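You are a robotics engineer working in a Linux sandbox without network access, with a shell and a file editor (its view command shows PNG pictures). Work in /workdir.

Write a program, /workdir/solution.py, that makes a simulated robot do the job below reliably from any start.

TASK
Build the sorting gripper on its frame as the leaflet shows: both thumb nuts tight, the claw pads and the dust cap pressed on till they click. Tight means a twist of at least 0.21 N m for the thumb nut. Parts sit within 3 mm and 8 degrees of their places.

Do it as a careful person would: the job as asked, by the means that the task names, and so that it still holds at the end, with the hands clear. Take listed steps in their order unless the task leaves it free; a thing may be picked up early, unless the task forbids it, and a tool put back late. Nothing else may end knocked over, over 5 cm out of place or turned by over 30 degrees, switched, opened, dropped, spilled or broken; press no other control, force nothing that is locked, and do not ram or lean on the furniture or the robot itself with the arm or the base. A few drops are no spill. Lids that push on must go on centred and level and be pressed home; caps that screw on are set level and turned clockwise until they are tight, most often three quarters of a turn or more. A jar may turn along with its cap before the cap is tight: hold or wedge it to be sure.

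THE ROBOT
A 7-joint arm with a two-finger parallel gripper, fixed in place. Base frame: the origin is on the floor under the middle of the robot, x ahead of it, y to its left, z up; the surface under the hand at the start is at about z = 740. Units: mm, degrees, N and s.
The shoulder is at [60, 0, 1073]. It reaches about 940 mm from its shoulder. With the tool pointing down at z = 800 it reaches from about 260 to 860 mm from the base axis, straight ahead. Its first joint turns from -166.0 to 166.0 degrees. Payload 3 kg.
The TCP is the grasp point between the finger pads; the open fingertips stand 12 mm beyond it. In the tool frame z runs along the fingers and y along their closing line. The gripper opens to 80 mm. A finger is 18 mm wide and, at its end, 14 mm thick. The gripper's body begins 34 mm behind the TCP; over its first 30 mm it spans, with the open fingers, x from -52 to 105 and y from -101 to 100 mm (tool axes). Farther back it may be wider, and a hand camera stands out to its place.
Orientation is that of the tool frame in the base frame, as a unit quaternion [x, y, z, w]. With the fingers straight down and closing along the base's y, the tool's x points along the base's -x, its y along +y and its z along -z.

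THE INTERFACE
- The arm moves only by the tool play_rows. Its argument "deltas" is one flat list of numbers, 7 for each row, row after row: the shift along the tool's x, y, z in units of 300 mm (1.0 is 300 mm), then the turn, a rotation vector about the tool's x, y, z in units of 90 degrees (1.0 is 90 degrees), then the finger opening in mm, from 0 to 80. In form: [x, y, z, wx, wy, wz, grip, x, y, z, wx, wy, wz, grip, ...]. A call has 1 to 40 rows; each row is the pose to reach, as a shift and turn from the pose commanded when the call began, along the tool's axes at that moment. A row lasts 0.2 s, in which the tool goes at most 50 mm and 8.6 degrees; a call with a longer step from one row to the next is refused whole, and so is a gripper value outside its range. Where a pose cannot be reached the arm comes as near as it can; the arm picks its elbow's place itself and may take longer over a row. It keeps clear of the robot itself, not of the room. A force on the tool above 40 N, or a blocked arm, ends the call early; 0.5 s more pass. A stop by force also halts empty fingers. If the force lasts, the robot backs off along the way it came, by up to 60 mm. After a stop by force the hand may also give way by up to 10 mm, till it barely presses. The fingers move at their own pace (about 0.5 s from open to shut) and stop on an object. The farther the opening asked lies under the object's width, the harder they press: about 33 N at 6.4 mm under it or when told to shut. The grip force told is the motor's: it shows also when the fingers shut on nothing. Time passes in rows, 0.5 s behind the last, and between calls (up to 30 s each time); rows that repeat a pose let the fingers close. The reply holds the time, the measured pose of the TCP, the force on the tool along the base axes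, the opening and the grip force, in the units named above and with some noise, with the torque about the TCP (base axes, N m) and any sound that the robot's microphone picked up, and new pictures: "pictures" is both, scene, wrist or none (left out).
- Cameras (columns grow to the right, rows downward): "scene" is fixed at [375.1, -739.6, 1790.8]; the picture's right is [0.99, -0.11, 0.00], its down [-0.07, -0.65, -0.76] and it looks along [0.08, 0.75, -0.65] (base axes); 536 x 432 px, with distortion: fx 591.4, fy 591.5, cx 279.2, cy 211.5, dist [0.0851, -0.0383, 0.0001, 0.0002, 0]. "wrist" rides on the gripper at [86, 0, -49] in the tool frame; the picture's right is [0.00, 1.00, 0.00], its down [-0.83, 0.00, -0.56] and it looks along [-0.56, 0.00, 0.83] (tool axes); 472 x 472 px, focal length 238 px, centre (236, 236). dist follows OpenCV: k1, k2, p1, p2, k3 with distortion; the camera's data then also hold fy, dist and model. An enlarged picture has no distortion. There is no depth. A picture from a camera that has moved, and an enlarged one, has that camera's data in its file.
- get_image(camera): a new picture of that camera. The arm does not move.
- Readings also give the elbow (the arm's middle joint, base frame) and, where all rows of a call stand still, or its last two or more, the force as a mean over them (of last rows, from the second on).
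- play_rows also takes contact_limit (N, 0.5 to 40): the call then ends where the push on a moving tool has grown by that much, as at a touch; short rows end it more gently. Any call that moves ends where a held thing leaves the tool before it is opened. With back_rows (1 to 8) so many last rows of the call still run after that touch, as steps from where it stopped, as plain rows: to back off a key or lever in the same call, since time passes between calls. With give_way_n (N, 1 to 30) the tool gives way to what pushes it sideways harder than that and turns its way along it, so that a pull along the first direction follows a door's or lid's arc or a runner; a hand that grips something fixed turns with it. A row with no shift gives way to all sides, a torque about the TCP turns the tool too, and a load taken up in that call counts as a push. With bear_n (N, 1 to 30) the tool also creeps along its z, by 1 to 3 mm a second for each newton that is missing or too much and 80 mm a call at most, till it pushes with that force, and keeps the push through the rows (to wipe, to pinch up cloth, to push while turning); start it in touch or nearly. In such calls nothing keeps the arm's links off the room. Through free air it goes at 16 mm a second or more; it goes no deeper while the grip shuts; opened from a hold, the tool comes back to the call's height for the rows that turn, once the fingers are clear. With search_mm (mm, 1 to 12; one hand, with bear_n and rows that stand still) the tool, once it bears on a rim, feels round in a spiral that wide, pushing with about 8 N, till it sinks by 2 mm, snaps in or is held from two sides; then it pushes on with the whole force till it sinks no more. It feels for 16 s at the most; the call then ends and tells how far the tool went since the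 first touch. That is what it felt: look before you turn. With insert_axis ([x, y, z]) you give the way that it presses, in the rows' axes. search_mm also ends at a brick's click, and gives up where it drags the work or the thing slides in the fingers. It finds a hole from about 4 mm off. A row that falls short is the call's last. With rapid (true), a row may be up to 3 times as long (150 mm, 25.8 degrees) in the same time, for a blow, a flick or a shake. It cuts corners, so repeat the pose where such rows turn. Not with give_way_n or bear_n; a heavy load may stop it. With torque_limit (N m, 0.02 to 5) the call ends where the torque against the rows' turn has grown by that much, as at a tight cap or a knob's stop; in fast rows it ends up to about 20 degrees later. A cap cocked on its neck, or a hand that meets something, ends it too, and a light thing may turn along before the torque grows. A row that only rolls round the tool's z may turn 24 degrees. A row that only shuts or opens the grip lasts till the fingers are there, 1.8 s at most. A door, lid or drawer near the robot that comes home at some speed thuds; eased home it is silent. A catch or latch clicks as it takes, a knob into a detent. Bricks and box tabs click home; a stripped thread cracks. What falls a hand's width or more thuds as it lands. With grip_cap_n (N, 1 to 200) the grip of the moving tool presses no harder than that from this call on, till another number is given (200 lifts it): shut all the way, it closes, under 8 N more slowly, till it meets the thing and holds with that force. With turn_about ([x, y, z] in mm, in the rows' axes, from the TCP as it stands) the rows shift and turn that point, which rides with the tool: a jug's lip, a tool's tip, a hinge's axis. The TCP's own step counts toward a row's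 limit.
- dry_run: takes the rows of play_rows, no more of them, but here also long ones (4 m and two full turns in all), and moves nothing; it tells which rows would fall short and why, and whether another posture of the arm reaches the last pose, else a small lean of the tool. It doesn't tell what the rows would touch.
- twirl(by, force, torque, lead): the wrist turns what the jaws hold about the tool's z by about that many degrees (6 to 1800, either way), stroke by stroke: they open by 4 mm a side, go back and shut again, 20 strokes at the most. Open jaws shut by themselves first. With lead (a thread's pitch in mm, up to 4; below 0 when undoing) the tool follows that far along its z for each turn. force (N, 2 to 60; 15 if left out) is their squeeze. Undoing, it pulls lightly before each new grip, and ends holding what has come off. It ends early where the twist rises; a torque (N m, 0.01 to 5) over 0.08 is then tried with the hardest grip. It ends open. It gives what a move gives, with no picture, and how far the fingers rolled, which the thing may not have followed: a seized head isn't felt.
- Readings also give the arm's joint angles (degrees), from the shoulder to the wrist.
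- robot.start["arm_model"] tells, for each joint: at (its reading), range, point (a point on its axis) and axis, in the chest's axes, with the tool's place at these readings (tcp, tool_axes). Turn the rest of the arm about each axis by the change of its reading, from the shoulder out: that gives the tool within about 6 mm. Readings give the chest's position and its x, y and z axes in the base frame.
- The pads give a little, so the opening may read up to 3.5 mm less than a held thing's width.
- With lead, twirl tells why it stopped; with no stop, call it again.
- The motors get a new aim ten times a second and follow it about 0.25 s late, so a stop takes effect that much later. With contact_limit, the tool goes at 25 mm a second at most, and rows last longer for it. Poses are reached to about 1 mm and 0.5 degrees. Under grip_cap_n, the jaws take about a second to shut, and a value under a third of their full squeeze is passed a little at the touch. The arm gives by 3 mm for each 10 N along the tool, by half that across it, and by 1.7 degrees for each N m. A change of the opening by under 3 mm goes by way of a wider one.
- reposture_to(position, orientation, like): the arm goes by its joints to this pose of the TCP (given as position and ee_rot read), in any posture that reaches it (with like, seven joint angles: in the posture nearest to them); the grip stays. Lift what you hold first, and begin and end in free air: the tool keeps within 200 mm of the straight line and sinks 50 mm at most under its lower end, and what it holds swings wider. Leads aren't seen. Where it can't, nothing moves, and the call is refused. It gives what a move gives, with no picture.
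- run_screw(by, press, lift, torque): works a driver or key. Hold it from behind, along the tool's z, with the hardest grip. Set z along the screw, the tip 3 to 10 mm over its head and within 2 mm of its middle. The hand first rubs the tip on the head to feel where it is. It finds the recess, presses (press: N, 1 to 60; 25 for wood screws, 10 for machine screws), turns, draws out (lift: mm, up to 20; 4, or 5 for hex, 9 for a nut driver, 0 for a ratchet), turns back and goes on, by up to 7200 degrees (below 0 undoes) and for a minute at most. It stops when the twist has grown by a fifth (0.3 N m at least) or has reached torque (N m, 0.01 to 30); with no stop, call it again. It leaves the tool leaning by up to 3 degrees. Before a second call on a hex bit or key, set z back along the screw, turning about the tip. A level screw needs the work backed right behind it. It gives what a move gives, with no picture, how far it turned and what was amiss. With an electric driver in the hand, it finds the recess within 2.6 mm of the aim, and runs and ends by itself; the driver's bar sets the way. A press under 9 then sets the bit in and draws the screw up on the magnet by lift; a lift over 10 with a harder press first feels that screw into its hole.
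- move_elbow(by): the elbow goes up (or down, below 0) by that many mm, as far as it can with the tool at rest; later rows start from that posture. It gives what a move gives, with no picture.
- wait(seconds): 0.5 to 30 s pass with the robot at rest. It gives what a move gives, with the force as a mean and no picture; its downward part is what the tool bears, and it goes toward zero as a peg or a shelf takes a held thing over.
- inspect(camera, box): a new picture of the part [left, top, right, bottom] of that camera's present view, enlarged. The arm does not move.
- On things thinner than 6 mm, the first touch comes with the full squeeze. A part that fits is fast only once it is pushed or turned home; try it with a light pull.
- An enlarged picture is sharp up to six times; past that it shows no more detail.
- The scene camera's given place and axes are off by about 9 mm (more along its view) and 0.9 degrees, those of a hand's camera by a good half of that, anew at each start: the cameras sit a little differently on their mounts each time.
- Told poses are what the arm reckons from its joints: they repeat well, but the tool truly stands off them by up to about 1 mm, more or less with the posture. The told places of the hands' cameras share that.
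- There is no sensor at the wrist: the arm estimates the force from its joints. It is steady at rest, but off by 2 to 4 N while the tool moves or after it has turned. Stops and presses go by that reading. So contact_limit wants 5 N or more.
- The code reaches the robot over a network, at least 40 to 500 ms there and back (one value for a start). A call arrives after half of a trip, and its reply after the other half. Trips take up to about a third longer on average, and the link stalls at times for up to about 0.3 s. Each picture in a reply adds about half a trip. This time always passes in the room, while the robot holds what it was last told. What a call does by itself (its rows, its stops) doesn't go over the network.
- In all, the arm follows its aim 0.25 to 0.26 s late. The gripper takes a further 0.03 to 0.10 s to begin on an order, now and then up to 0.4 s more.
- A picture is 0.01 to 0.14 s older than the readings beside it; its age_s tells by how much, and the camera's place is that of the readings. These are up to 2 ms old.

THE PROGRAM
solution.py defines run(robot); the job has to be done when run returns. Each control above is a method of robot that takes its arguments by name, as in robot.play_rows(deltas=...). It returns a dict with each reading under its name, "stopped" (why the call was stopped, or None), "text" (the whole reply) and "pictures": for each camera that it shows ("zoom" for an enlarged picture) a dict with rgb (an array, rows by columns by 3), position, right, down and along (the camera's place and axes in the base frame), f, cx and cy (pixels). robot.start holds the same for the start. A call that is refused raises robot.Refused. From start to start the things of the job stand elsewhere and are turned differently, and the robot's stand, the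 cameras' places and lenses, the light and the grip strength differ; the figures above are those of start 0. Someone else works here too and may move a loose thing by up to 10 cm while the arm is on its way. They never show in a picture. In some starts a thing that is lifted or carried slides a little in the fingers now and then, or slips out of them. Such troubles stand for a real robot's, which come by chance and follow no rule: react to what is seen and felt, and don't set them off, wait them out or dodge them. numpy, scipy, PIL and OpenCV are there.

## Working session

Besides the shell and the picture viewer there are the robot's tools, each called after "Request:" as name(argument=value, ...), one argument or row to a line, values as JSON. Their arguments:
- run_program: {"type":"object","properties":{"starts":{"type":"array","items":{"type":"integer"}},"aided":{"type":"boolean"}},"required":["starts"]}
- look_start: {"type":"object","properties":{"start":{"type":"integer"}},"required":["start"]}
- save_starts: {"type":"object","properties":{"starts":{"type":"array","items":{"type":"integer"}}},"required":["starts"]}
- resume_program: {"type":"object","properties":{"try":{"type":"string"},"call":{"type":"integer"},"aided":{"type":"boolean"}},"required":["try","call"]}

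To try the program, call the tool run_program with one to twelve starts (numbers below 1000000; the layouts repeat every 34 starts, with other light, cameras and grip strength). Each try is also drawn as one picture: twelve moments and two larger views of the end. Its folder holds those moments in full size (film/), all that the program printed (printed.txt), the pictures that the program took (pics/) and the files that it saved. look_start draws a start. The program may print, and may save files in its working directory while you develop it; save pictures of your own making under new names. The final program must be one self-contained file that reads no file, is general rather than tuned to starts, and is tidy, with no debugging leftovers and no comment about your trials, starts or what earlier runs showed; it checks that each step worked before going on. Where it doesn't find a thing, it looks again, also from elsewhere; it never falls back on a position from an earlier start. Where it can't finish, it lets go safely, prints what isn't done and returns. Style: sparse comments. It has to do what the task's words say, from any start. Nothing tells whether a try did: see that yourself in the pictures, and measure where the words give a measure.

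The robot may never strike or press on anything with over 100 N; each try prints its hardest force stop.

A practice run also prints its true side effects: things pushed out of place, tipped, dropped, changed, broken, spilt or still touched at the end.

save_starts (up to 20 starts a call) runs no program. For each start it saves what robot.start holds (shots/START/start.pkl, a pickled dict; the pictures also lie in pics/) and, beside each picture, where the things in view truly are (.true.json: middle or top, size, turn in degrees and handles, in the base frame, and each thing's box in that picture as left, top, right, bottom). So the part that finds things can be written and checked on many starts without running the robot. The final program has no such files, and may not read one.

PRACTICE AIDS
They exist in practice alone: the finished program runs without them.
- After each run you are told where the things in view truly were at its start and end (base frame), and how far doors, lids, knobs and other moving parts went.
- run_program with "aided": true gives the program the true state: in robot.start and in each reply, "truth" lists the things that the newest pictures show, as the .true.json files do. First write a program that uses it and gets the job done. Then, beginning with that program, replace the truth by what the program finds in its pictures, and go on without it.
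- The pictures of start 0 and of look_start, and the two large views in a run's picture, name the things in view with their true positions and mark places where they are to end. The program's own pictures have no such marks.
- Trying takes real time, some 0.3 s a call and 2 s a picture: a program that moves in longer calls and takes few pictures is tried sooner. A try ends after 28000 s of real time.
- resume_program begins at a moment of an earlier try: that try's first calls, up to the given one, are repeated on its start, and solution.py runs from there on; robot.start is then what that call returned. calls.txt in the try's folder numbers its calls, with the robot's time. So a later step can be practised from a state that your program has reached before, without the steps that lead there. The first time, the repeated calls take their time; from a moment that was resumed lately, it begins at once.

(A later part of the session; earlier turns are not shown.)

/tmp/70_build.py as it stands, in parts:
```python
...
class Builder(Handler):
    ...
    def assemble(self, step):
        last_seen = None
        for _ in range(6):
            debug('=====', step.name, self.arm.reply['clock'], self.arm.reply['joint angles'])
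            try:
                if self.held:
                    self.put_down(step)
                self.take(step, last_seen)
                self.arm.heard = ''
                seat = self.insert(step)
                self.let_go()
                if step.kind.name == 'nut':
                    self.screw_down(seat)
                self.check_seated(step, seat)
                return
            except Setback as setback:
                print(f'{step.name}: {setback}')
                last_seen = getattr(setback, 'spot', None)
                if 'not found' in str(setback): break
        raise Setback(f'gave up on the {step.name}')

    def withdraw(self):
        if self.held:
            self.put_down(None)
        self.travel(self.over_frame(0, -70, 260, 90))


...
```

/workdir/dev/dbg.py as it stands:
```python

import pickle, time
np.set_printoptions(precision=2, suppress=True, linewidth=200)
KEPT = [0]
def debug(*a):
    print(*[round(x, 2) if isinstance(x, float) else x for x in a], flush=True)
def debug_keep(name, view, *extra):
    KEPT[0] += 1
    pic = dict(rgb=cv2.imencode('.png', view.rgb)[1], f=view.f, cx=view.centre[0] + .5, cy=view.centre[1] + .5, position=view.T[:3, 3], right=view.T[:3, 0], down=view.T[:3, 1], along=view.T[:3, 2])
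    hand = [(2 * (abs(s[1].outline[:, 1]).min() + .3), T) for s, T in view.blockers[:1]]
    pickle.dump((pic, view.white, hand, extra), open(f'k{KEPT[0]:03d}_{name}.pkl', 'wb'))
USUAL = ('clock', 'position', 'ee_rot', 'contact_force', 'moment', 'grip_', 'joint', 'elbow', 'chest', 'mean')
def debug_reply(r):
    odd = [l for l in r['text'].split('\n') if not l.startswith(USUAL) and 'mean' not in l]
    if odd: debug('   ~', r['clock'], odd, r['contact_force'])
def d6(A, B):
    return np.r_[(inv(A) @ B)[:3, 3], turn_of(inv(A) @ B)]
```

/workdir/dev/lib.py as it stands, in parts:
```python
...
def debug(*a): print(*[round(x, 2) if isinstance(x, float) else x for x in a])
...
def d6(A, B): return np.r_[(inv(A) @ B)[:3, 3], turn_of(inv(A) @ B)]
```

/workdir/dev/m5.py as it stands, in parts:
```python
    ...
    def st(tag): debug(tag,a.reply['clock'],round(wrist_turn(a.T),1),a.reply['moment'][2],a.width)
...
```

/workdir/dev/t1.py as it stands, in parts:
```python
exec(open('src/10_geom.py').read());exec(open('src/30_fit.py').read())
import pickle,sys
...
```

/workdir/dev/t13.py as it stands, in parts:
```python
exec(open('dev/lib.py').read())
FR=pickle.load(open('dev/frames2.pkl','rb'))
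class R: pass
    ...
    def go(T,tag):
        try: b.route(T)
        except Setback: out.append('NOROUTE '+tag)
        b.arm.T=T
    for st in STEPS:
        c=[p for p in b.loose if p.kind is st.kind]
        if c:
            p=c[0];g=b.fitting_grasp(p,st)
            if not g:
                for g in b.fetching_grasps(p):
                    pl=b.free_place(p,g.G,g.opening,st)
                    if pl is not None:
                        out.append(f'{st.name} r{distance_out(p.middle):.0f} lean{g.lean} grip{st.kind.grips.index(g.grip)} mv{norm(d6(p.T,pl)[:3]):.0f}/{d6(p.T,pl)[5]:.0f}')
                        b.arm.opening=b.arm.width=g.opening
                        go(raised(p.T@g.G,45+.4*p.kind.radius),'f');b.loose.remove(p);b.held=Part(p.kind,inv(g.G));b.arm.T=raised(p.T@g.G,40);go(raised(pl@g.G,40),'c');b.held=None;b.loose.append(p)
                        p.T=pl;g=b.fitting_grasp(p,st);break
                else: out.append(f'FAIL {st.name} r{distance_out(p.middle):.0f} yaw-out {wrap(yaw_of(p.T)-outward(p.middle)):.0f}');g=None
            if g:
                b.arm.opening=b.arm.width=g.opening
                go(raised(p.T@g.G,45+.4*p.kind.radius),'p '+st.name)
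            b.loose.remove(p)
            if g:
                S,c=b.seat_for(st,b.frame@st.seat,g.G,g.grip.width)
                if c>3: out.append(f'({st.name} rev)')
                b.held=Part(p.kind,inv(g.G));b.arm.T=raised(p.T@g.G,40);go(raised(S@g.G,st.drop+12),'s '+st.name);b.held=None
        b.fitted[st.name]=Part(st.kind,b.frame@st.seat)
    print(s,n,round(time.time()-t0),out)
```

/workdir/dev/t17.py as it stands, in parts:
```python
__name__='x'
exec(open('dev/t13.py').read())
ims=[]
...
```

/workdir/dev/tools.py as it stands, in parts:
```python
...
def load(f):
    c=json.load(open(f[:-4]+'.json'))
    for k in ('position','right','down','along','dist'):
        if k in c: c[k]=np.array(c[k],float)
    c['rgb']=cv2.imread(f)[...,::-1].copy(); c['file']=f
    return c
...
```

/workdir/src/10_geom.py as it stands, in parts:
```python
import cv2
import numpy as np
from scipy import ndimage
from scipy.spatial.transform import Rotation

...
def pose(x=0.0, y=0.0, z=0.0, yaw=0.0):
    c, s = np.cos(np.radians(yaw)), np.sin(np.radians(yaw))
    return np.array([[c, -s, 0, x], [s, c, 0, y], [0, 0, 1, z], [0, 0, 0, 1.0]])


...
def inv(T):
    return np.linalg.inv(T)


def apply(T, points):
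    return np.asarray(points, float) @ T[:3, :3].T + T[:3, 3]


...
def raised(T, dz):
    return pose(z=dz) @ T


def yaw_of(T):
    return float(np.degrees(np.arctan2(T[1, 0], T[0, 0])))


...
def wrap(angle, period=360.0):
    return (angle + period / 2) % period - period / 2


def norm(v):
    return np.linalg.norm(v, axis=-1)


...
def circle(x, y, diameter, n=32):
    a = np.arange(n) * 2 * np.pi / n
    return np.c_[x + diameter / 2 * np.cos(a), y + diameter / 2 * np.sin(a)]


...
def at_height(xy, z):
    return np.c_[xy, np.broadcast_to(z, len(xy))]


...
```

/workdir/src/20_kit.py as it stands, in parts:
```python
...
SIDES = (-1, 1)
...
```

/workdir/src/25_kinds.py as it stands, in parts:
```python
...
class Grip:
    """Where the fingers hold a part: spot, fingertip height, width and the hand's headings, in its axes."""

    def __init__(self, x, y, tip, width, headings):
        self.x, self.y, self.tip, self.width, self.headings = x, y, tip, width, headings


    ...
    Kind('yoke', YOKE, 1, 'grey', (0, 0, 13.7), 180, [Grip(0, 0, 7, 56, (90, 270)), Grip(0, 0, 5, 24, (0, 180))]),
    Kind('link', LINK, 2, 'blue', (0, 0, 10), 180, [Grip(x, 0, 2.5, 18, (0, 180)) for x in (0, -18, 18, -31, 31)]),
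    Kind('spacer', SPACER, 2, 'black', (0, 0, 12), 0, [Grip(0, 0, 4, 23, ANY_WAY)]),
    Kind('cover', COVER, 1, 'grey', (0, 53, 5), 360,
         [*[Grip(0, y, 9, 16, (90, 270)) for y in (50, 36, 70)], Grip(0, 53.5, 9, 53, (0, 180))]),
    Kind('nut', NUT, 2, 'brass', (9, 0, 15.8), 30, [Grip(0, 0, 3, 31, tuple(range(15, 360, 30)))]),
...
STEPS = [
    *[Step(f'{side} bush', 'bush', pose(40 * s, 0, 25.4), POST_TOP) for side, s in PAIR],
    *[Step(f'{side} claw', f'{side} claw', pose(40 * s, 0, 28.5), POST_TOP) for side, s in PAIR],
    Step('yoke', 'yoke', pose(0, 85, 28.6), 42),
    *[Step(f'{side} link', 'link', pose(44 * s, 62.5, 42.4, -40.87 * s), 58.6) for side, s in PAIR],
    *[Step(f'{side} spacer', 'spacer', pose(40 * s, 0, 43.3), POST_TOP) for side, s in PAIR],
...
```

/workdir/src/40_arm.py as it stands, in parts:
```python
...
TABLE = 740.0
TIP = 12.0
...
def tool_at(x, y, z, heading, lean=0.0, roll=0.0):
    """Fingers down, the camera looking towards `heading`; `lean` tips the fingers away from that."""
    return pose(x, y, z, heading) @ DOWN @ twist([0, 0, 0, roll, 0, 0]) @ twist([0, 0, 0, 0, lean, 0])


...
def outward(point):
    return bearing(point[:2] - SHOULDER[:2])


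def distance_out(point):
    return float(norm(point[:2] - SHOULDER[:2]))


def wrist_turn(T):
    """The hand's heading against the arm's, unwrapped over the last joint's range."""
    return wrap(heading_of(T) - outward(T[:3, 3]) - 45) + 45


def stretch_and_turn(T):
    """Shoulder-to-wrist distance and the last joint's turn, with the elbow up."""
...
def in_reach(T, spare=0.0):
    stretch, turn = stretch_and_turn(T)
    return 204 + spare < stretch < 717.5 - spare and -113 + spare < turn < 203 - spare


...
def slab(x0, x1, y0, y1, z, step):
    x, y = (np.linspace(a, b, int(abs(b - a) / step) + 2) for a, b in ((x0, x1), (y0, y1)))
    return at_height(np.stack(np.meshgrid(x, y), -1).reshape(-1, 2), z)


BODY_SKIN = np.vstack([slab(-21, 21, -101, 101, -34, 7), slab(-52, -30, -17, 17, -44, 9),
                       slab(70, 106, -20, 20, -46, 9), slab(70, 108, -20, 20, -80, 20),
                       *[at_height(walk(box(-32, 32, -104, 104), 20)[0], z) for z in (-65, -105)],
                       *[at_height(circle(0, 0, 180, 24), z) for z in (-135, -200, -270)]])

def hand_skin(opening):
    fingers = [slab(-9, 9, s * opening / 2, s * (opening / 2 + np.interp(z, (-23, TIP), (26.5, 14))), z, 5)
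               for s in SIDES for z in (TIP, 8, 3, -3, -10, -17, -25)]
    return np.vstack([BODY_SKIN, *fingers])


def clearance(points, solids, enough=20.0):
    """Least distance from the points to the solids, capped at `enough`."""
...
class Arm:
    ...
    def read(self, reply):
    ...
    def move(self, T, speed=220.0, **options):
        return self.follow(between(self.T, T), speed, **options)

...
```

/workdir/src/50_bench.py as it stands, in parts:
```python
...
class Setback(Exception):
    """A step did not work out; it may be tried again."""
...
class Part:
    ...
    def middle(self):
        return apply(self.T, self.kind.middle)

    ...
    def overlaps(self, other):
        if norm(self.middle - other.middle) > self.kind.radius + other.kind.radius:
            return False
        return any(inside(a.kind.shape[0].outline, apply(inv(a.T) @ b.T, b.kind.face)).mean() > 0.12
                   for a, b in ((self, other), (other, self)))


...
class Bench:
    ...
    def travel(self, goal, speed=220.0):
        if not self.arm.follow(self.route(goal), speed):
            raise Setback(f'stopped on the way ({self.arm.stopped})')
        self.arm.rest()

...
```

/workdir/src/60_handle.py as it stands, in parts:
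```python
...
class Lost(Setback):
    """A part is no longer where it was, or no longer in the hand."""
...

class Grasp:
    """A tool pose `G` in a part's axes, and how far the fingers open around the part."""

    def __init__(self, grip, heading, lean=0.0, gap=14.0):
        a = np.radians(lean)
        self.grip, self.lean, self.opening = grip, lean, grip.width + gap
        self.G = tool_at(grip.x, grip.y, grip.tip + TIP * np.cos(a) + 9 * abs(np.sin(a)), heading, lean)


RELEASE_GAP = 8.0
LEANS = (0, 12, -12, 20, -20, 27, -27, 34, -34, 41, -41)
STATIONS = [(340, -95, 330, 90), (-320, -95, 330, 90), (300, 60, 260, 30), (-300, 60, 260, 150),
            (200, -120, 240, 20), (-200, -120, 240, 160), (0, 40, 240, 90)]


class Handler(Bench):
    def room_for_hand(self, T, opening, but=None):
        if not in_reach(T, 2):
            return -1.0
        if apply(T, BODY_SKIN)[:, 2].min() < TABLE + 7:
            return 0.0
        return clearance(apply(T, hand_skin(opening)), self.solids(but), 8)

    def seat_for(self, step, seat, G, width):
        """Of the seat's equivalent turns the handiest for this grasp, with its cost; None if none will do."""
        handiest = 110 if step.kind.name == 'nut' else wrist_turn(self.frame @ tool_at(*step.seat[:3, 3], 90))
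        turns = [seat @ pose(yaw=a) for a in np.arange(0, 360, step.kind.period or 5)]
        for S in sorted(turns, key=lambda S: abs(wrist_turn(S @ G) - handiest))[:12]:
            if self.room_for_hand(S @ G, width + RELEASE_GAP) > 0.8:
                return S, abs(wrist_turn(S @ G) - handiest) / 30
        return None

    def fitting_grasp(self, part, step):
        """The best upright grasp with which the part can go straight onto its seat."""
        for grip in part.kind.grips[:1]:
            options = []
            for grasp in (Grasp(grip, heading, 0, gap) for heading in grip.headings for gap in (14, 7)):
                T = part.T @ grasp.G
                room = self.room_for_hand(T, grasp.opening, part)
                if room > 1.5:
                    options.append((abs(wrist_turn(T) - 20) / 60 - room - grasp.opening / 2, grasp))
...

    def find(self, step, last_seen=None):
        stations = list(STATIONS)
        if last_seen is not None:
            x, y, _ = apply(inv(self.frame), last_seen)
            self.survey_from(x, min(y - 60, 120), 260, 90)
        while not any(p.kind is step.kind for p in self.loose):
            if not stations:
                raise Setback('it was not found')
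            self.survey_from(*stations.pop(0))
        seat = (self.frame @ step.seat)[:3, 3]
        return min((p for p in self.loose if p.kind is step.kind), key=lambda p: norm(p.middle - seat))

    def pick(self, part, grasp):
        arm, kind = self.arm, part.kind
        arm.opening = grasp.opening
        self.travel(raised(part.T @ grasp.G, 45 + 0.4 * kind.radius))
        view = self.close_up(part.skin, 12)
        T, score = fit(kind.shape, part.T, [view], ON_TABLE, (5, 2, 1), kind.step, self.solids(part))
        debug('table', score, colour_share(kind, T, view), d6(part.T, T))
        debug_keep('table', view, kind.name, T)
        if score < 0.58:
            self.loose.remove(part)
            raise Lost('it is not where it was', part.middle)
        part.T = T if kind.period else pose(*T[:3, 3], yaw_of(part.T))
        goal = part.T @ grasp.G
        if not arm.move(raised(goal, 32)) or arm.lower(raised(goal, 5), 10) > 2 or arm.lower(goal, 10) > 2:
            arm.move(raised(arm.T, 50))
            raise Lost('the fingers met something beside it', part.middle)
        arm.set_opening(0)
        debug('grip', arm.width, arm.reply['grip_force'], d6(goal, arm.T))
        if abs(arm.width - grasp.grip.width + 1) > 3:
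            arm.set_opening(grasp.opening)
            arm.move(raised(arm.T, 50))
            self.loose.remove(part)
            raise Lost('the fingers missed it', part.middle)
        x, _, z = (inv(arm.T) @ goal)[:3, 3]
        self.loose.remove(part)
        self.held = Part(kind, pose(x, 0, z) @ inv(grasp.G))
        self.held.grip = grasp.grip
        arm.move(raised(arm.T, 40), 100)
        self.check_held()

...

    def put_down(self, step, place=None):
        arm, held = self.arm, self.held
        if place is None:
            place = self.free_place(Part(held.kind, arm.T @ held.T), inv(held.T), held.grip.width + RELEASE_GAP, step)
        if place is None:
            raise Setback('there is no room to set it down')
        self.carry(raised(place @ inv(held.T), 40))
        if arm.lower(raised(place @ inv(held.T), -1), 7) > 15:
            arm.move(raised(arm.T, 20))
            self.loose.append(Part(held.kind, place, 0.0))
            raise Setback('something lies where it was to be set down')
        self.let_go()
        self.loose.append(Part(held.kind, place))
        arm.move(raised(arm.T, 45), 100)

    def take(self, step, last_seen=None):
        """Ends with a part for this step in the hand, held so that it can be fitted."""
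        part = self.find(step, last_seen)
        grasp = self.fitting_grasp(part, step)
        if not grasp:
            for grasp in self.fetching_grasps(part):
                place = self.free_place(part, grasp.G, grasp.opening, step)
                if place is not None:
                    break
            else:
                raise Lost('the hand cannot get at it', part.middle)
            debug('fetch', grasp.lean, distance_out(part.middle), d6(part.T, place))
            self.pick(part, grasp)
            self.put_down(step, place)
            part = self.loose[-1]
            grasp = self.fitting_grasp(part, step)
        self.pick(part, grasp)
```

View /tmp/a.png

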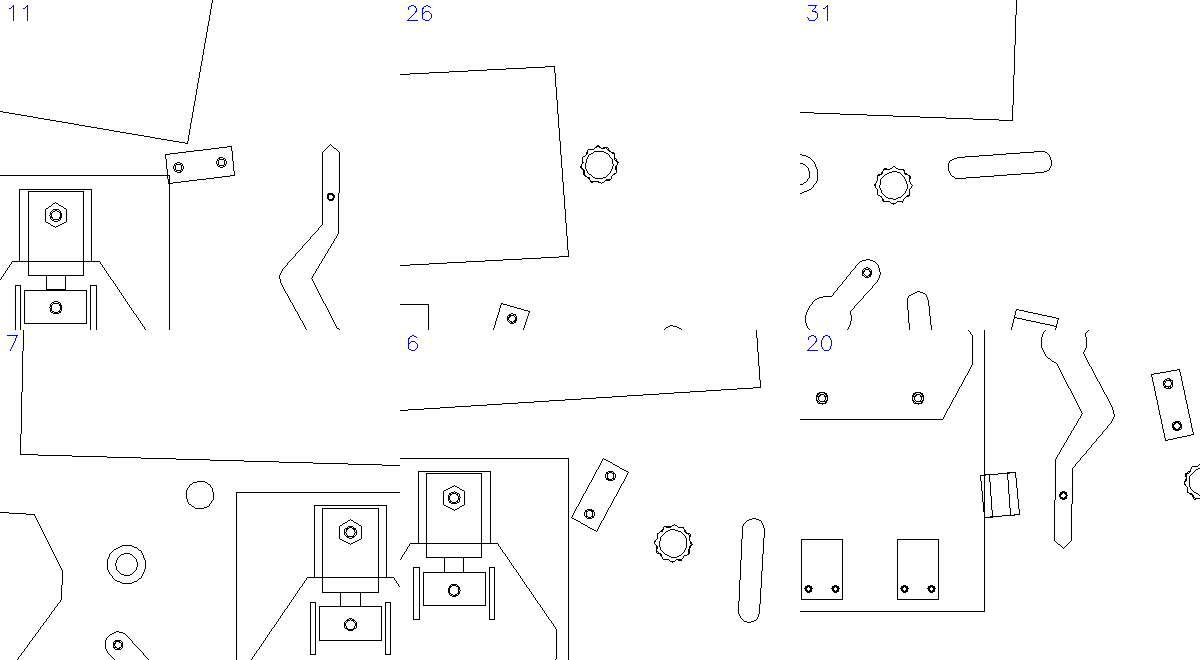

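```bash
cd /workdir && cp /tmp/70_build.py src/ && python3 - <<'E'
import pickle,numpy as np
F=pickle.load(open('dev/frames2.pkl','rb'))
for s,(f,l) in F.items():
    want=np.array([round((f[0,3]-5)/50)*50+5,round(f[1,3]/50)*50]);d=want-f[:2,3]
    if abs(d).max()>5: print(s,f[:2,3])
    else: f[:2,3]+=d;l[:2,3]+=d
pickle.dump(F,open('dev/frames2.pkl','wb'))
s=open('src/60_handle.py').read()
a=s.index('class Grasp:');b=s.index('    def find(self')
s=s[:a]+'''class Grasp:
    """The tool's pose `G` in a part's axes. Fingers that come `skew` turn the part into line as they shut."""

    def __init__(self, grip, heading, lean=0.0, gap=14.0, skew=0.0, higher=0.0):
        a = np.radians(lean)
        self.grip, self.lean, self.skew = grip, lean, skew
        self.opening = min(grip.width + gap + abs(skew), 80.0)
        self.G = tool_at(grip.x, grip.y, grip.tip + higher + TIP * np.cos(a) + 9 * abs(np.sin(a)), heading, lean)
        self.swing = pose(grip.x, grip.y, 0, skew) @ pose(-grip.x, -grip.y)


RELEASE_GAP = 8.0
STATIONS = [(340, -95, 330, 90), (-320, -95, 330, 90), (300, 60, 260, 30), (-300, 60, 260, 150),
            (200, -120, 240, 20), (-200, -120, 240, 160), (0, 40, 240, 90)]


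def look_height(kind):
    return 45 + 0.4 * kind.radius


class Handler(Bench):
    def room_for_hand(self, T, opening, rise, but=None):
        """The hand's clearance at T and on its way down there from `rise` above; negative if out of reach."""
        if not (in_reach(T, 2) and in_reach(raised(T, rise))) or apply(T, BODY_SKIN)[:, 2].min() < TABLE + 7:
            return -1.0
        skin, solids = apply(T, hand_skin(opening)), self.solids(but)
        room = clearance(skin, solids, 8)
        if but and room > 0:
            room = min(room, clearance(apply(T, BODY_SKIN), [but.solid], 8))
        return room

    def room_for_part(self, kind, T, but, enough):
        part = Part(kind, T)
        return (clearance(np.vstack([part.skin[::2], part.middle]), self.solids(but), enough) >= enough
                and not any(part.overlaps(p) for p in self.loose if p is not but))

    def seat_for(self, step, seat, G, width, room=0.8):
        """Of the seat's equivalent turns the handiest for this grasp, with its cost; None if none will do."""
        handiest = 110 if step.kind.name == 'nut' else wrist_turn(self.frame @ tool_at(*step.seat[:3, 3], 90))
        turns = [seat @ pose(yaw=a) for a in np.arange(0, 360, step.kind.period or 5)]
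        for S in sorted(turns, key=lambda S: abs(wrist_turn(S @ G) - handiest)):
            if self.room_for_hand(S @ G, width + RELEASE_GAP, step.drop + 12) > room:
                return S, abs(wrist_turn(S @ G) - handiest) / 30
        return None

    def seating_grasps(self, step):
        """The most upright grasps with which the hand can bring a part onto this seat, with their costs."""
        grip, found = step.kind.grips[0], []
        for leans in ((0,), (12, -12), (20, -20)):
            for lean, heading in product(leans, grip.headings):
                seat = self.seat_for(step, self.frame @ step.seat, Grasp(grip, heading, lean).G, grip.width)
                if seat:
                    found += [(seat[1] + cost, Grasp(grip, heading, lean, gap)) for gap, cost in ((14, 0), (7, 4))]
            if found:
                return found
        raise Setback('the hand cannot get at its seat')

    def best_grasp(self, grasps, part, T):
        options = []
        for cost, grasp in grasps:
            room = self.room_for_hand(T @ grasp.G, grasp.opening, look_height(part.kind), part)
            if room > 1.5:
                options.append((cost + abs(wrist_turn(T @ grasp.G) - 20) / 60 - room, grasp))
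        return min(options, key=lambda o: o[0])[1] if options else None

    def fetching_grasps(self, part):
        """Any grasps at all that get at the part, the plainest first."""
        kind, options = part.kind, []
        leans = [s * a for a in (0, 10, 17, 23, 28, 33, 38, 43) for s in SIDES][1:]
        for rank, grip in enumerate(kind.grips):
            skews = (0, 15, -15, 30, -30, 42, -42) if kind.radius > 25 and grip.width < 25 else (0,)
            for heading, lean, skew, higher in product(grip.headings, leans, skews, (0, grip.spare)):
                grasp = Grasp(grip, heading, lean, 12, skew, higher)
                stretch, turn = stretch_and_turn(part.T @ grasp.swing @ grasp.G)
                strain = max(stretch - 700, 225 - stretch, 0) + max(abs(turn - 45) - 130, 0) / 3
                options.append((abs(lean) + 0.7 * abs(skew) + 2 * higher + 2 * rank + strain, grasp))
        options.sort(key=lambda o: o[0])
        for room, (_, grasp) in product((5, 1.5), options):
            T = part.T @ grasp.swing
            if (self.room_for_hand(T @ grasp.G, grasp.opening, look_height(kind), part) > room
                    and (not grasp.skew or self.room_for_part(kind, T, part, 1))):
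                yield grasp

    def free_place(self, part, G, opening, grasps):
        """The nearest clear place on the table where one of these grasps can take the part up again."""
        spots = [s for s in apply(self.frame, slab(-480, 480, -150, 180, 0, 22)) if 320 < distance_out(s) < 760]
        turns = (0, 25, -25, 50, -50, 90, -90, 135, -135)
        for *spot, turn in sorted(([*s, t] for s in spots for t in turns), key=lambda o: norm(o[:2] - part.middle[:2]) + abs(o[3])):
            T = pose(*spot, yaw_of(part.T) + turn) @ pose(*-part.kind.middle[:2])
            if (in_reach(T @ G, 5) and apply(inv(self.frame) @ T, part.kind.skin)[:, 1].min() > -185
                    and self.room_for_part(part.kind, T, part, 20) and self.room_for_hand(T @ G, opening, 45, part) > 6
                    and (not grasps or self.best_grasp(grasps, part, T))):
                return T
        return None

'''+s[b:]
a=s.index('    def take(self')
s=s[:a]+'''    def take(self, step, last_seen=None):
        """Ends with a part for this step in the hand, held so that it can be fitted."""
        grasps = self.seating_grasps(step)
        if self.held:
            self.put_down(grasps)
        part = self.find(step, last_seen)
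        if not self.best_grasp(grasps, part, part.T):
            grasp = next(self.fetching_grasps(part), None)
            if not grasp:
                raise Lost('the hand cannot get at it', part.middle)
            debug('fetch', grasp.lean, grasp.skew, distance_out(part.middle))
            self.pick(part, grasp)
            part = self.put_down(grasps)
        self.pick(part, self.best_grasp(grasps, part, part.T))
'''
s=s.replace('''    def put_down(self, step, place=None):
        arm, held = self.arm, self.held
        if place is None:
            place = self.free_place(Part(held.kind, arm.T @ held.T), inv(held.T), held.grip.width + RELEASE_GAP, step)
''','''    def put_down(self, grasps=()):
        arm, held = self.arm, self.held
        place = self.free_place(Part(held.kind, arm.T @ held.T), inv(held.T), held.grip.width + RELEASE_GAP, grasps)
''')
s=s.replace('''        arm.move(raised(arm.T, 45), 100)
''','''        arm.move(raised(arm.T, 45), 100)
        return self.loose[-1]
''')
s=s.replace("self.travel(raised(part.T @ grasp.G, 45 + 0.4 * kind.radius))","self.travel(raised(part.T @ grasp.swing @ grasp.G, look_height(kind)))")
s=s.replace("goal = part.T @ grasp.G","goal = part.T @ grasp.swing @ grasp.G")
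open('src/60_handle.py','w').write(s)
s=open('src/70_build.py').read()
s=s.replace('''                if self.held:
                    self.put_down(step)
''','').replace('self.put_down(None)','self.put_down()')
open('src/70_build.py','w').write(s)
s=open('src/10_geom.py').read()
s=s.replace('import cv2\n','from itertools import product\n\nimport cv2\n').replace('from scipy import ndimage\n','')
open('src/10_geom.py','w').write(s)
s=open('src/25_kinds.py').read()
s=s.replace('''    """Where the fingers hold a part: spot, fingertip height, width and the hand's headings, in its axes."""

    def __init__(self, x, y, tip, width, headings):
        self.x, self.y, self.tip, self.width, self.headings = x, y, tip, width, headings
''','''    """Where the fingers hold a part, in its axes. The fingertips go to `tip`, or at need `spare` higher."""

    def __init__(self, x, y, tip, width, headings, spare=4.0):
        self.x, self.y, self.tip, self.width, self.headings, self.spare = x, y, tip, width, headings, spare
''')
s=s.replace("Grip(x, 0, 2.5, 18, (0, 180))","Grip(x, 0, 2.5, 18, (0, 180), 2)")
s=s.replace("[*[Grip(0, y, 9, 16, (90, 270)) for y in (50, 36, 70)], Grip(0, 53.5, 9, 53, (0, 180))]","[*[Grip(0, y, 9, 16, (90, 270), 8) for y in (50, 39, 68)], Grip(0, 53.5, 9, 52, (0, 180), 8)]")
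open('src/25_kinds.py','w').write(s)
s=open('src/40_arm.py').read()
s=s.replace("*[at_height(circle(0, 0, 180, 24), z) for z in (-135, -200, -270)]])","*[at_height(circle(0, 0, d, 24), z) for d, z in ((180, -135), (150, -200), (150, -270))]])")
open('src/40_arm.py','w').write(s)
s=open('dev/t13.py').read()
a=s.index("    for st in STEPS:")
s=s[:a]+'''    for st in STEPS:
        c=[p for p in b.loose if p.kind is st.kind]
        gs=b.seating_grasps(st)
        if gs[0][1].lean: out.append(f'LEANSEAT {st.name}')
        if c:
            p=min(c,key=lambda p:norm(p.middle-(b.frame@st.seat)[:3,3]));g=b.best_grasp(gs,p,p.T)
            if not g:
                g=next(b.fetching_grasps(p),None)
                if g:
                    p.T=p.T@g.swing
                    b.arm.opening=b.arm.width=g.opening
                    go(raised(p.T@g.G,45+.4*p.kind.radius),'f');b.loose.remove(p);b.held=Part(p.kind,inv(g.G));b.arm.T=raised(p.T@g.G,40)
                    room=b.room_for_hand(p.T@g.G,g.opening,0)
                    pl=b.free_place(p,g.G,g.grip.width+8,gs)
                    out.append(f'{st.name} r{distance_out(p.middle):.0f} L{g.lean} S{g.skew} g{st.kind.grips.index(g.grip)} c{room:.0f} mv{norm(d6(p.T,pl)[:3]):.0f}/{d6(p.T,pl)[5]:.0f}')
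                    b.arm.opening=b.arm.width=g.grip.width
                    go(raised(pl@g.G,40),'c');b.held=None;b.loose.append(p)
                    p.T=pl;g=b.best_grasp(gs,p,pl)
                else: out.append(f'FAIL {st.name} r{distance_out(p.middle):.0f} yaw-out {wrap(yaw_of(p.T)-outward(p.middle)):.0f}')
            if g:
                b.arm.opening=b.arm.width=g.opening
                go(raised(p.T@g.G,45+.4*p.kind.radius),'p '+st.name)
            b.loose.remove(p)
            if g:
                S,c=b.seat_for(st,b.frame@st.seat,g.G,g.grip.width)
                b.arm.opening=b.arm.width=g.grip.width
                b.held=Part(p.kind,inv(g.G));b.arm.T=raised(p.T@g.G,40);go(raised(S@g.G,st.drop+12),'s '+st.name);b.held=None
        b.fitted[st.name]=Part(st.kind,b.frame@st.seat)
    print(s,round(time.time()-t0),out,flush=True)
'''
open('dev/t13.py','w').write(s)
E
export OMP_NUM_THREADS=1; (timeout 550 python3 dev/t13.py $(seq 0 16) > /tmp/o1 & timeout 550 python3 dev/t13.py $(seq 17 33) > /tmp/o2; wait; cat /tmp/o1 /tmp/o2 | grep -v "\[\]")
```

```text
0 [392.94850223 388.35034443]
5 [458.03910842 462.85263549]
8 [427.87816036 356.13030513]
9 [394.00667162 460.38937273]
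11 [324.16385356 532.38962654]
12 [252.98866517 533.22839555]
13 [322.54139275 391.781853  ]
14 [359.54989076 425.55958755]
17 [282.14878945 497.69866045]
18 [391.71694323 392.48141481]
20 [392.97871445 459.59311874]
23 [359.04942061 422.16836196]
31 [ 528.05516456 -323.09881905]
0 11 ['right pad r761 L0 S0 g1 c8 mv22/0']
1 11 ['left link r716 L0 S0 g4 c8 mv40/0']
2 10 ['cover r883 L38 S0 g1 c8 mv127/-0', 'left pad r779 L0 S0 g1 c8 mv45/0']
5 10 ['left bush r806 L-10 S0 g0 c8 mv113/0', 'cover r804 L-10 S0 g3 c8 mv49/0', 'left nut r810 L-10 S0 g0 c8 mv56/0', 'right nut r816 L-10 S0 g0 c8 mv66/25']
6 12 ['left bush r857 L33 S0 g0 c2 mv101/0', 'yoke r711 L-10 S0 g0 c7 mv9/25', 'cover r826 L17 S0 g2 c8 mv77/0']
7 17 ['right link r798 L0 S0 g4 c8 mv47/0', 'left spacer r740 L0 S0 g0 c2 mv31/0']
9 9 ['left link r833 L17 S0 g4 c8 mv82/-0', 'cover r818 L-17 S0 g3 c8 mv64/0']
10 11 ['right spacer r813 L10 S0 g0 c8 mv57/0']
11 15 ['FAIL yoke r771 yaw-out 92', 'cover r821 L-17 S0 g2 c8 mv73/-0']
12 10 ['left bush r815 L-10 S0 g0 c8 mv62/-0', 'cover r802 L-10 S0 g0 c8 mv48/0']
13 12 ['left link r599 L0 S0 g1 c8 mv14/-0']
14 11 ['right link r804 L0 S0 g3 c8 mv53/0']
15 10 ['right claw r535 L0 S0 g0 c8 mv9/25', 'cap r805 L-10 S0 g0 c7 mv53/-0']
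16 10 ['cover r810 L-10 S0 g1 c8 mv53/0', 'right pad r799 L-10 S0 g1 c8 mv44/-0']
17 12 ['cover r840 L-17 S0 g1 c8 mv86/0']
18 10 ['right claw r484 L0 S0 g0 c8 mv24/25', 'yoke r789 L-10 S0 g0 c8 mv89/0']
19 11 ['cover r856 L-28 S-15 g2 c8 mv99/-0']
20 9 ['right bush r805 L10 S0 g0 c8 mv50/0', 'left pad r481 L17 S0 g1 c7 mv24/0']
23 11 ['right bush r835 L-23 S0 g0 c8 mv123/-0']
24 11 ['left bush r855 L-28 S0 g0 c8 mv138/-0', 'right link r803 L0 S0 g4 c8 mv50/0', 'cover r888 L43 S42 g1 c8 mv132/0']
25 14 ['right claw r437 L0 S0 g0 c8 mv88/50']
26 14 ['yoke r610 L0 S0 g1 c8 mv28/0', 'right nut r755 L-28 S0 g0 c6 mv130/0']
27 10 ['right bush r875 L38 S0 g0 c8 mv180/-0']
28 11 ['cover r811 L-10 S0 g2 c8 mv56/-0']
29 13 ['cover r882 L38 S0 g1 c8 mv128/-0']
31 13 ['left bush r805 L-10 S0 g0 c8 mv64/-25', 'right link r790 L0 S-42 g0 c5 mv47/-0', 'right spacer r800 L10 S0 g0 c8 mv51/0', 'cover r879 L43 S0 g3 c8 mv126/0']
32 13 ['left link r573 L0 S15 g3 c8 mv43/0', 'NOROUTE f', 'right link r181 L43 S-15 g1 c8 mv142/-0', 'cap r188 L28 S0 g0 c8 mv139/-0', 'LEANSEAT right pad']
33 13 ['left link r647 L0 S0 g4 c8 mv23/0']
```

```bash
cd /workdir && python3 - <<'E'
s=open('dev/dbg.py').read()
s=s.replace("    print(*[round(x, 2) if isinstance(x, float) else x for x in a], flush=True)","    with open('log.txt', 'a') as f: PRINT(*[round(x, 2) if isinstance(x, float) else x for x in a], file=f)\ndef print(*a):\n    PRINT(*a); debug('!!!', *a)")
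s=s.replace("KEPT = [0]","KEPT = [0]\nimport builtins\nPRINT = builtins.print")
s=s.replace("odd, r['contact_force'])","[l.replace('the commanded pose', '|').split('; |')[0].replace('the force on the tool changed by as much as was asked', 'touch') for l in odd if not l.startswith('stops so')], r['contact_force'])")
s=s.replace("'chest', 'mean')","'chest', 'mean', 'stops so')")
open('dev/dbg.py','w').write(s)
E
cat > mk.sh <<'E'
cat src/*.py dev/dbg.py "$@" > solution.py && python3 -c "import solution" && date
E
sh mk.sh
```

```text
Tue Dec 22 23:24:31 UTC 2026
```

Request:
run_program(
  starts=[56,34,36,39,37,58],
)

```text
start 56: the program ran to its end; ended at 1091 s after 675 calls; force stops 0; side effects: none; picture: runs/015_start56/film.png
truly, at the start (base frame, mm): flanged bush middle [685.0, 378.0, 749.0], turned -89.0 degrees; left claw middle [463.0, 328.0, 755.0], turned -75.0 degrees; drive link middle [743.0, -72.0, 745.0], turned 89.0 degrees; post spacer middle [405.0, 512.0, 749.0], turned 110.0 degrees; flanged bush middle [648.0, -116.0, 749.0], turned -42.0 degrees; right claw middle [531.0, -1.0, 755.0], turned -67.0 degrees; drive link middle [577.0, -130.0, 745.0], turned -119.0 degrees; post spacer middle [607.0, 318.0, 749.0], turned 77.0 degrees; drive yoke middle [376.0, -7.0, 755.0], turned -72.0 degrees; cover plate middle [556.0, 489.0, 754.0], turned -90.0 degrees; claw pad middle [473.0, -178.0, 749.0], turned -62.0 degrees; thumb nut middle [557.0, -223.0, 748.0], turned -40.0 degrees; claw pad middle [497.0, -283.0, 749.0], turned 31.0 degrees; thumb nut middle [692.0, -20.0, 748.0], turned 88.0 degrees; dust cap middle [704.0, -92.0, 748.0], turned -16.0 degrees
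truly, at the end (base frame, mm): left claw middle [494.0, 202.0, 784.0], turned -90.0 degrees; drive link middle [618.0, 195.0, 788.0], turned -49.0 degrees; post spacer middle [555.0, 110.0, 792.0], turned 34.0 degrees; right claw middle [494.0, 99.0, 784.0], turned -90.0 degrees; drive link middle [617.0, 106.0, 788.0], turned -132.0 degrees; drive yoke middle [640.0, 150.0, 784.0], turned -90.0 degrees; cover plate middle [608.0, 150.0, 815.0], turned -90.0 degrees; claw pad middle [427.0, 191.0, 780.0], turned -90.0 degrees; thumb nut middle [555.0, 110.0, 815.0], turned 56.0 degrees; claw pad middle [426.0, 110.0, 780.0], turned 90.0 degrees; thumb nut middle [555.0, 190.0, 815.0], turned 177.0 degrees; dust cap middle [717.0, 150.0, 815.0], turned -26.0 degrees; leaflet middle [902.0, 156.0, 873.0], turned -80.0 degrees
The gripper is built.

start 34: the program ran to its end; ended at 1055 s after 604 calls; force stops 4, the hardest at 44 N; side effects: none; picture: runs/015_start34/film.png
truly, at the start (base frame, mm): flanged bush middle [419.0, 630.0, 749.0], turned -6.0 degrees; left claw middle [269.0, 509.0, 755.0], turned -45.0 degrees; drive link middle [626.0, 318.0, 745.0], turned -141.0 degrees; post spacer middle [137.0, 419.0, 749.0], turned -53.0 degrees; flanged bush middle [554.0, 347.0, 749.0], turned -13.0 degrees; right claw middle [462.0, 197.0, 755.0], turned -51.0 degrees; drive link middle [826.0, 66.0, 745.0], turned 139.0 degrees; post spacer middle [22.0, 501.0, 749.0], turned 3.0 degrees; drive yoke middle [652.0, 56.0, 755.0], turned -133.0 degrees; cover plate middle [185.0, 673.0, 754.0], turned -97.0 degrees; claw pad middle [494.0, 25.0, 749.0], turned 153.0 degrees; thumb nut middle [603.0, 205.0, 748.0], turned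 -73.0 degrees; claw pad middle [753.0, 315.0, 749.0], turned 90.0 degrees; thumb nut middle [477.0, 91.0, 748.0], turned 109.0 degrees; dust cap middle [636.0, 128.0, 748.0], turned -31.0 degrees
truly, at the end (base frame, mm): left claw middle [313.0, 385.0, 784.0], turned -45.0 degrees; drive link middle [405.0, 468.0, 788.0], turned 176.0 degrees; right claw middle [387.0, 313.0, 784.0], turned -45.0 degrees; drive link middle [469.0, 405.0, 788.0], turned -86.0 degrees; cover plate middle [430.0, 430.0, 815.0], turned -45.0 degrees; claw pad middle [274.0, 329.0, 780.0], turned 136.0 degrees; thumb nut middle [364.0, 421.0, 815.0], turned 18.0 degrees; claw pad middle [331.0, 273.0, 780.0], turned 135.0 degrees; thumb nut middle [421.0, 364.0, 815.0], turned -91.0 degrees; dust cap middle [507.0, 507.0, 815.0], turned -18.0 degrees
cover: it slipped out of the fingers
cover: it slipped out of the fingers
left nut: it slipped out of the fingers
The gripper is built.

start 36: the program ran to its end; ended at 1173 s after 604 calls; force stops 1, the hardest at 40 N; side effects: none; picture: runs/015_start36/film.png
truly, at the start (base frame, mm): flanged bush middle [775.0, 303.0, 749.0], turned 88.0 degrees; left claw middle [582.0, 316.0, 755.0], turned -83.0 degrees; drive link middle [794.0, -115.0, 745.0], turned -162.0 degrees; post spacer middle [576.0, 405.0, 749.0], turned -111.0 degrees; flanged bush middle [745.0, -35.0, 749.0], turned 97.0 degrees; right claw middle [591.0, -49.0, 755.0], turned -97.0 degrees; drive link middle [623.0, -276.0, 745.0], turned -100.0 degrees; post spacer middle [526.0, 516.0, 749.0], turned -46.0 degrees; drive yoke middle [645.0, -190.0, 755.0], turned 20.0 degrees; cover plate middle [705.0, 603.0, 754.0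], turned -46.0 degrees; claw pad middle [766.0, -313.0, 749.0], turned 69.0 degrees; thumb nut middle [770.0, -211.0, 748.0], turned -77.0 degrees; claw pad middle [838.0, -43.0, 749.0], turned -174.0 degrees; thumb nut middle [474.0, -180.0, 748.0], turned 38.0 degrees; dust cap middle [609.0, -138.0, 748.0], turned -103.0 degrees
truly, at the end (base frame, mm): left claw middle [595.0, 202.0, 784.0], turned -90.0 degrees; drive link middle [718.0, 194.0, 788.0], turned 131.0 degrees; right claw middle [594.0, 98.0, 784.0], turned -90.0 degrees; drive link middle [718.0, 106.0, 788.0], turned -131.0 degrees; cover plate middle [708.0, 150.0, 815.0], turned -90.0 degrees; claw pad middle [766.0, -313.0, 749.0], turned 69.0 degrees; thumb nut middle [690.0, 303.0, 748.0], turned -120.0 degrees; claw pad middle [838.0, -43.0, 749.0], turned -174.0 degrees; thumb nut middle [655.0, 190.0, 817.0], turned 22.0 degrees; dust cap middle [609.0, -138.0, 748.0], turned -103.0 degrees
right claw: it is not where it was
left nut: the nut came off its post
left nut: it would not go onto its seat
left nut: it would not go onto its seat
left nut: it would not go onto its seat
left nut: it would not go onto its seat
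left nut: it would not go onto its seat
Stopped: gave up on the left nut
Not done: left nut, right nut, cap, left pad, right pad

start 39: the program ran to its end; ended at 1219 s after 590 calls; force stops 2, the hardest at 40 N; side effects: none; picture: runs/015_start39/film.png
truly, at the start (base frame, mm): flanged bush middle [486.0, 684.0, 749.0], turned -126.0 degrees; left claw middle [344.0, 588.0, 755.0], turned -60.0 degrees; drive link middle [675.0, 216.0, 745.0], turned -44.0 degrees; post spacer middle [194.0, 492.0, 749.0], turned -19.0 degrees; flanged bush middle [734.0, 264.0, 749.0], turned -56.0 degrees; right claw middle [604.0, 328.0, 755.0], turned -42.0 degrees; drive link middle [652.0, 23.0, 745.0], turned 124.0 degrees; post spacer middle [106.0, 707.0, 749.0], turned 112.0 degrees; drive yoke middle [819.0, 124.0, 755.0], turned -25.0 degrees; cover plate middle [252.0, 780.0, 754.0], turned 94.0 degrees; claw pad middle [586.0, 188.0, 749.0], turned -107.0 degrees; thumb nut middle [735.0, 447.0, 748.0], turned -13.0 degrees; claw pad middle [755.0, 201.0, 749.0], turned -26.0 degrees; thumb nut middle [839.0, 242.0, 748.0], turned -157.0 degrees; dust cap middle [761.0, 322.0, 748.0], turned 102.0 degrees
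truly, at the end (base frame, mm): left claw middle [383.0, 458.0, 784.0], turned -45.0 degrees; drive link middle [476.0, 539.0, 788.0], turned -4.0 degrees; right claw middle [457.0, 383.0, 784.0], turned -45.0 degrees; drive link middle [539.0, 476.0, 788.0], turned -86.0 degrees; cover plate middle [501.0, 501.0, 815.0], turned -45.0 degrees; claw pad middle [586.0, 188.0, 749.0], turned -107.0 degrees; thumb nut middle [435.0, 491.0, 820.0], turned 79.0 degrees; claw pad middle [755.0, 201.0, 749.0], turned -26.0 degrees; thumb nut middle [308.0, 494.0, 748.0], turned 74.0 degrees; dust cap middle [761.0, 322.0, 748.0], turned 102.0 degrees
yoke: it is not where it was
left nut: the nut came off its post
left nut: it would not go onto its seat
left nut: it would not go onto its seat
left nut: it has slid too far in the fingers
left nut: it would not go onto its seat
left nut: it would not go onto its seat
Stopped: gave up on the left nut
Not done: left nut, right nut, cap, left pad, right pad

start 37: the program ran to its end; ended at 606 s after 220 calls; force stops 0; side effects: none; picture: runs/015_start37/film.png
truly, at the start (base frame, mm): flanged bush middle [343.0, 288.0, 749.0], turned 153.0 degrees; left claw middle [494.0, 229.0, 755.0], turned -86.0 degrees; drive link middle [447.0, -470.0, 745.0], turned 78.0 degrees; post spacer middle [325.0, 413.0, 749.0], turned 65.0 degrees; flanged bush middle [676.0, -399.0, 749.0], turned -55.0 degrees; right claw middle [523.0, -119.0, 755.0], turned -82.0 degrees; drive link middle [531.0, -221.0, 745.0], turned -3.0 degrees; post spacer middle [565.0, 318.0, 749.0], turned -75.0 degrees; drive yoke middle [518.0, -354.0, 755.0], turned -13.0 degrees; cover plate middle [497.0, 514.0,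 754.0], turned 101.0 degrees; claw pad middle [597.0, -386.0, 749.0], turned 6.0 degrees; thumb nut middle [604.0, -310.0, 748.0], turned -165.0 degrees; claw pad middle [345.0, -122.0, 749.0], turned 95.0 degrees; thumb nut middle [782.0, -204.0, 748.0], turned -163.0 degrees; dust cap middle [368.0, -170.0, 748.0], turned 96.0 degrees
truly, at the end (base frame, mm): flanged bush middle [505.0, 90.0, 775.0], turned 109.0 degrees; left claw middle [444.0, 102.0, 784.0], turned -90.0 degrees; drive link middle [447.0, -470.0, 745.0], turned 78.0 degrees; post spacer middle [325.0, 413.0, 749.0], turned 65.0 degrees; flanged bush middle [505.0, 10.0, 775.0], turned -45.0 degrees; right claw middle [426.0, -66.0, 759.0], turned -85.0 degrees; drive link middle [531.0, -221.0, 745.0], turned -3.0 degrees; post spacer middle [565.0, 318.0, 749.0], turned -75.0 degrees; drive yoke middle [518.0, -354.0, 755.0], turned -13.0 degrees; cover plate middle [497.0, 514.0, 754.0], turned 101.0 degrees; claw pad middle [597.0, -386.0, 749.0], turned 6.0 degrees; thumb nut middle [604.0, -310.0, 748.0], turned -165.0 degrees; claw pad middle [345.0, -122.0, 749.0], turned 95.0 degrees; thumb nut middle [782.0, -204.0, 748.0], turned -163.0 degrees; dust cap middle [368.0, -170.0, 748.0], turned 96.0 degrees
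right claw: it slipped out of the fingers
right claw: it is not where it was
right claw: it is not where it was
right claw: it is not where it was
right claw: it is not where it was
right claw: it is not where it was
Stopped: gave up on the right claw
Not done: right claw, yoke, left link, right link, left spacer, right spacer, cover, left nut, right nut, cap, left pad, right pad

start 58: the program ran to its end; ended at 1159 s after 692 calls; force stops 4, the hardest at 46 N; side effects: none; picture: runs/015_start58/film.png
truly, at the start (base frame, mm): flanged bush middle [826.0, 379.0, 749.0], turned -114.0 degrees; left claw middle [653.0, 331.0, 755.0], turned 103.0 degrees; drive link middle [803.0, -305.0, 745.0], turned 123.0 degrees; post spacer middle [533.0, 596.0, 749.0], turned 161.0 degrees; flanged bush middle [591.0, -119.0, 749.0], turned 6.0 degrees; right claw middle [587.0, -47.0, 755.0], turned -95.0 degrees; drive link middle [752.0, -85.0, 745.0], turned 91.0 degrees; post spacer middle [617.0, 427.0, 749.0], turned 103.0 degrees; drive yoke middle [611.0, -232.0, 755.0], turned -17.0 degrees; cover plate middle [764.0, 528.0, 754.0], turned -126.0 degrees; claw pad middle [531.0, -169.0, 749.0], turned -174.0 degrees; thumb nut middle [616.0, -397.0, 748.0], turned -103.0 degrees; claw pad middle [520.0, -338.0, 749.0], turned -56.0 degrees; thumb nut middle [803.0, -61.0, 748.0], turned 100.0 degrees; dust cap middle [697.0, -230.0, 748.0], turned -10.0 degrees
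truly, at the end (base frame, mm): left claw middle [595.0, 202.0, 784.0], turned -89.0 degrees; drive link middle [717.0, 105.0, 788.0], turned -131.0 degrees; right claw middle [594.0, 98.0, 784.0], turned -90.0 degrees; cover plate middle [707.0, 150.0, 815.0], turned -90.0 degrees; claw pad middle [528.0, 189.0, 780.0], turned -90.0 degrees; thumb nut middle [655.0, 110.0, 815.0], turned 28.0 degrees; claw pad middle [527.0, 110.0, 780.0], turned -91.0 degrees; thumb nut middle [655.0, 190.0, 815.0], turned 178.0 degrees; dust cap middle [817.0, 150.0, 815.0], turned -14.0 degrees; leaflet middle [976.0, 177.0, 873.0], turned -92.0 degrees
right link: the fingers missed it
cover: it is not where it was
The gripper is built.
```

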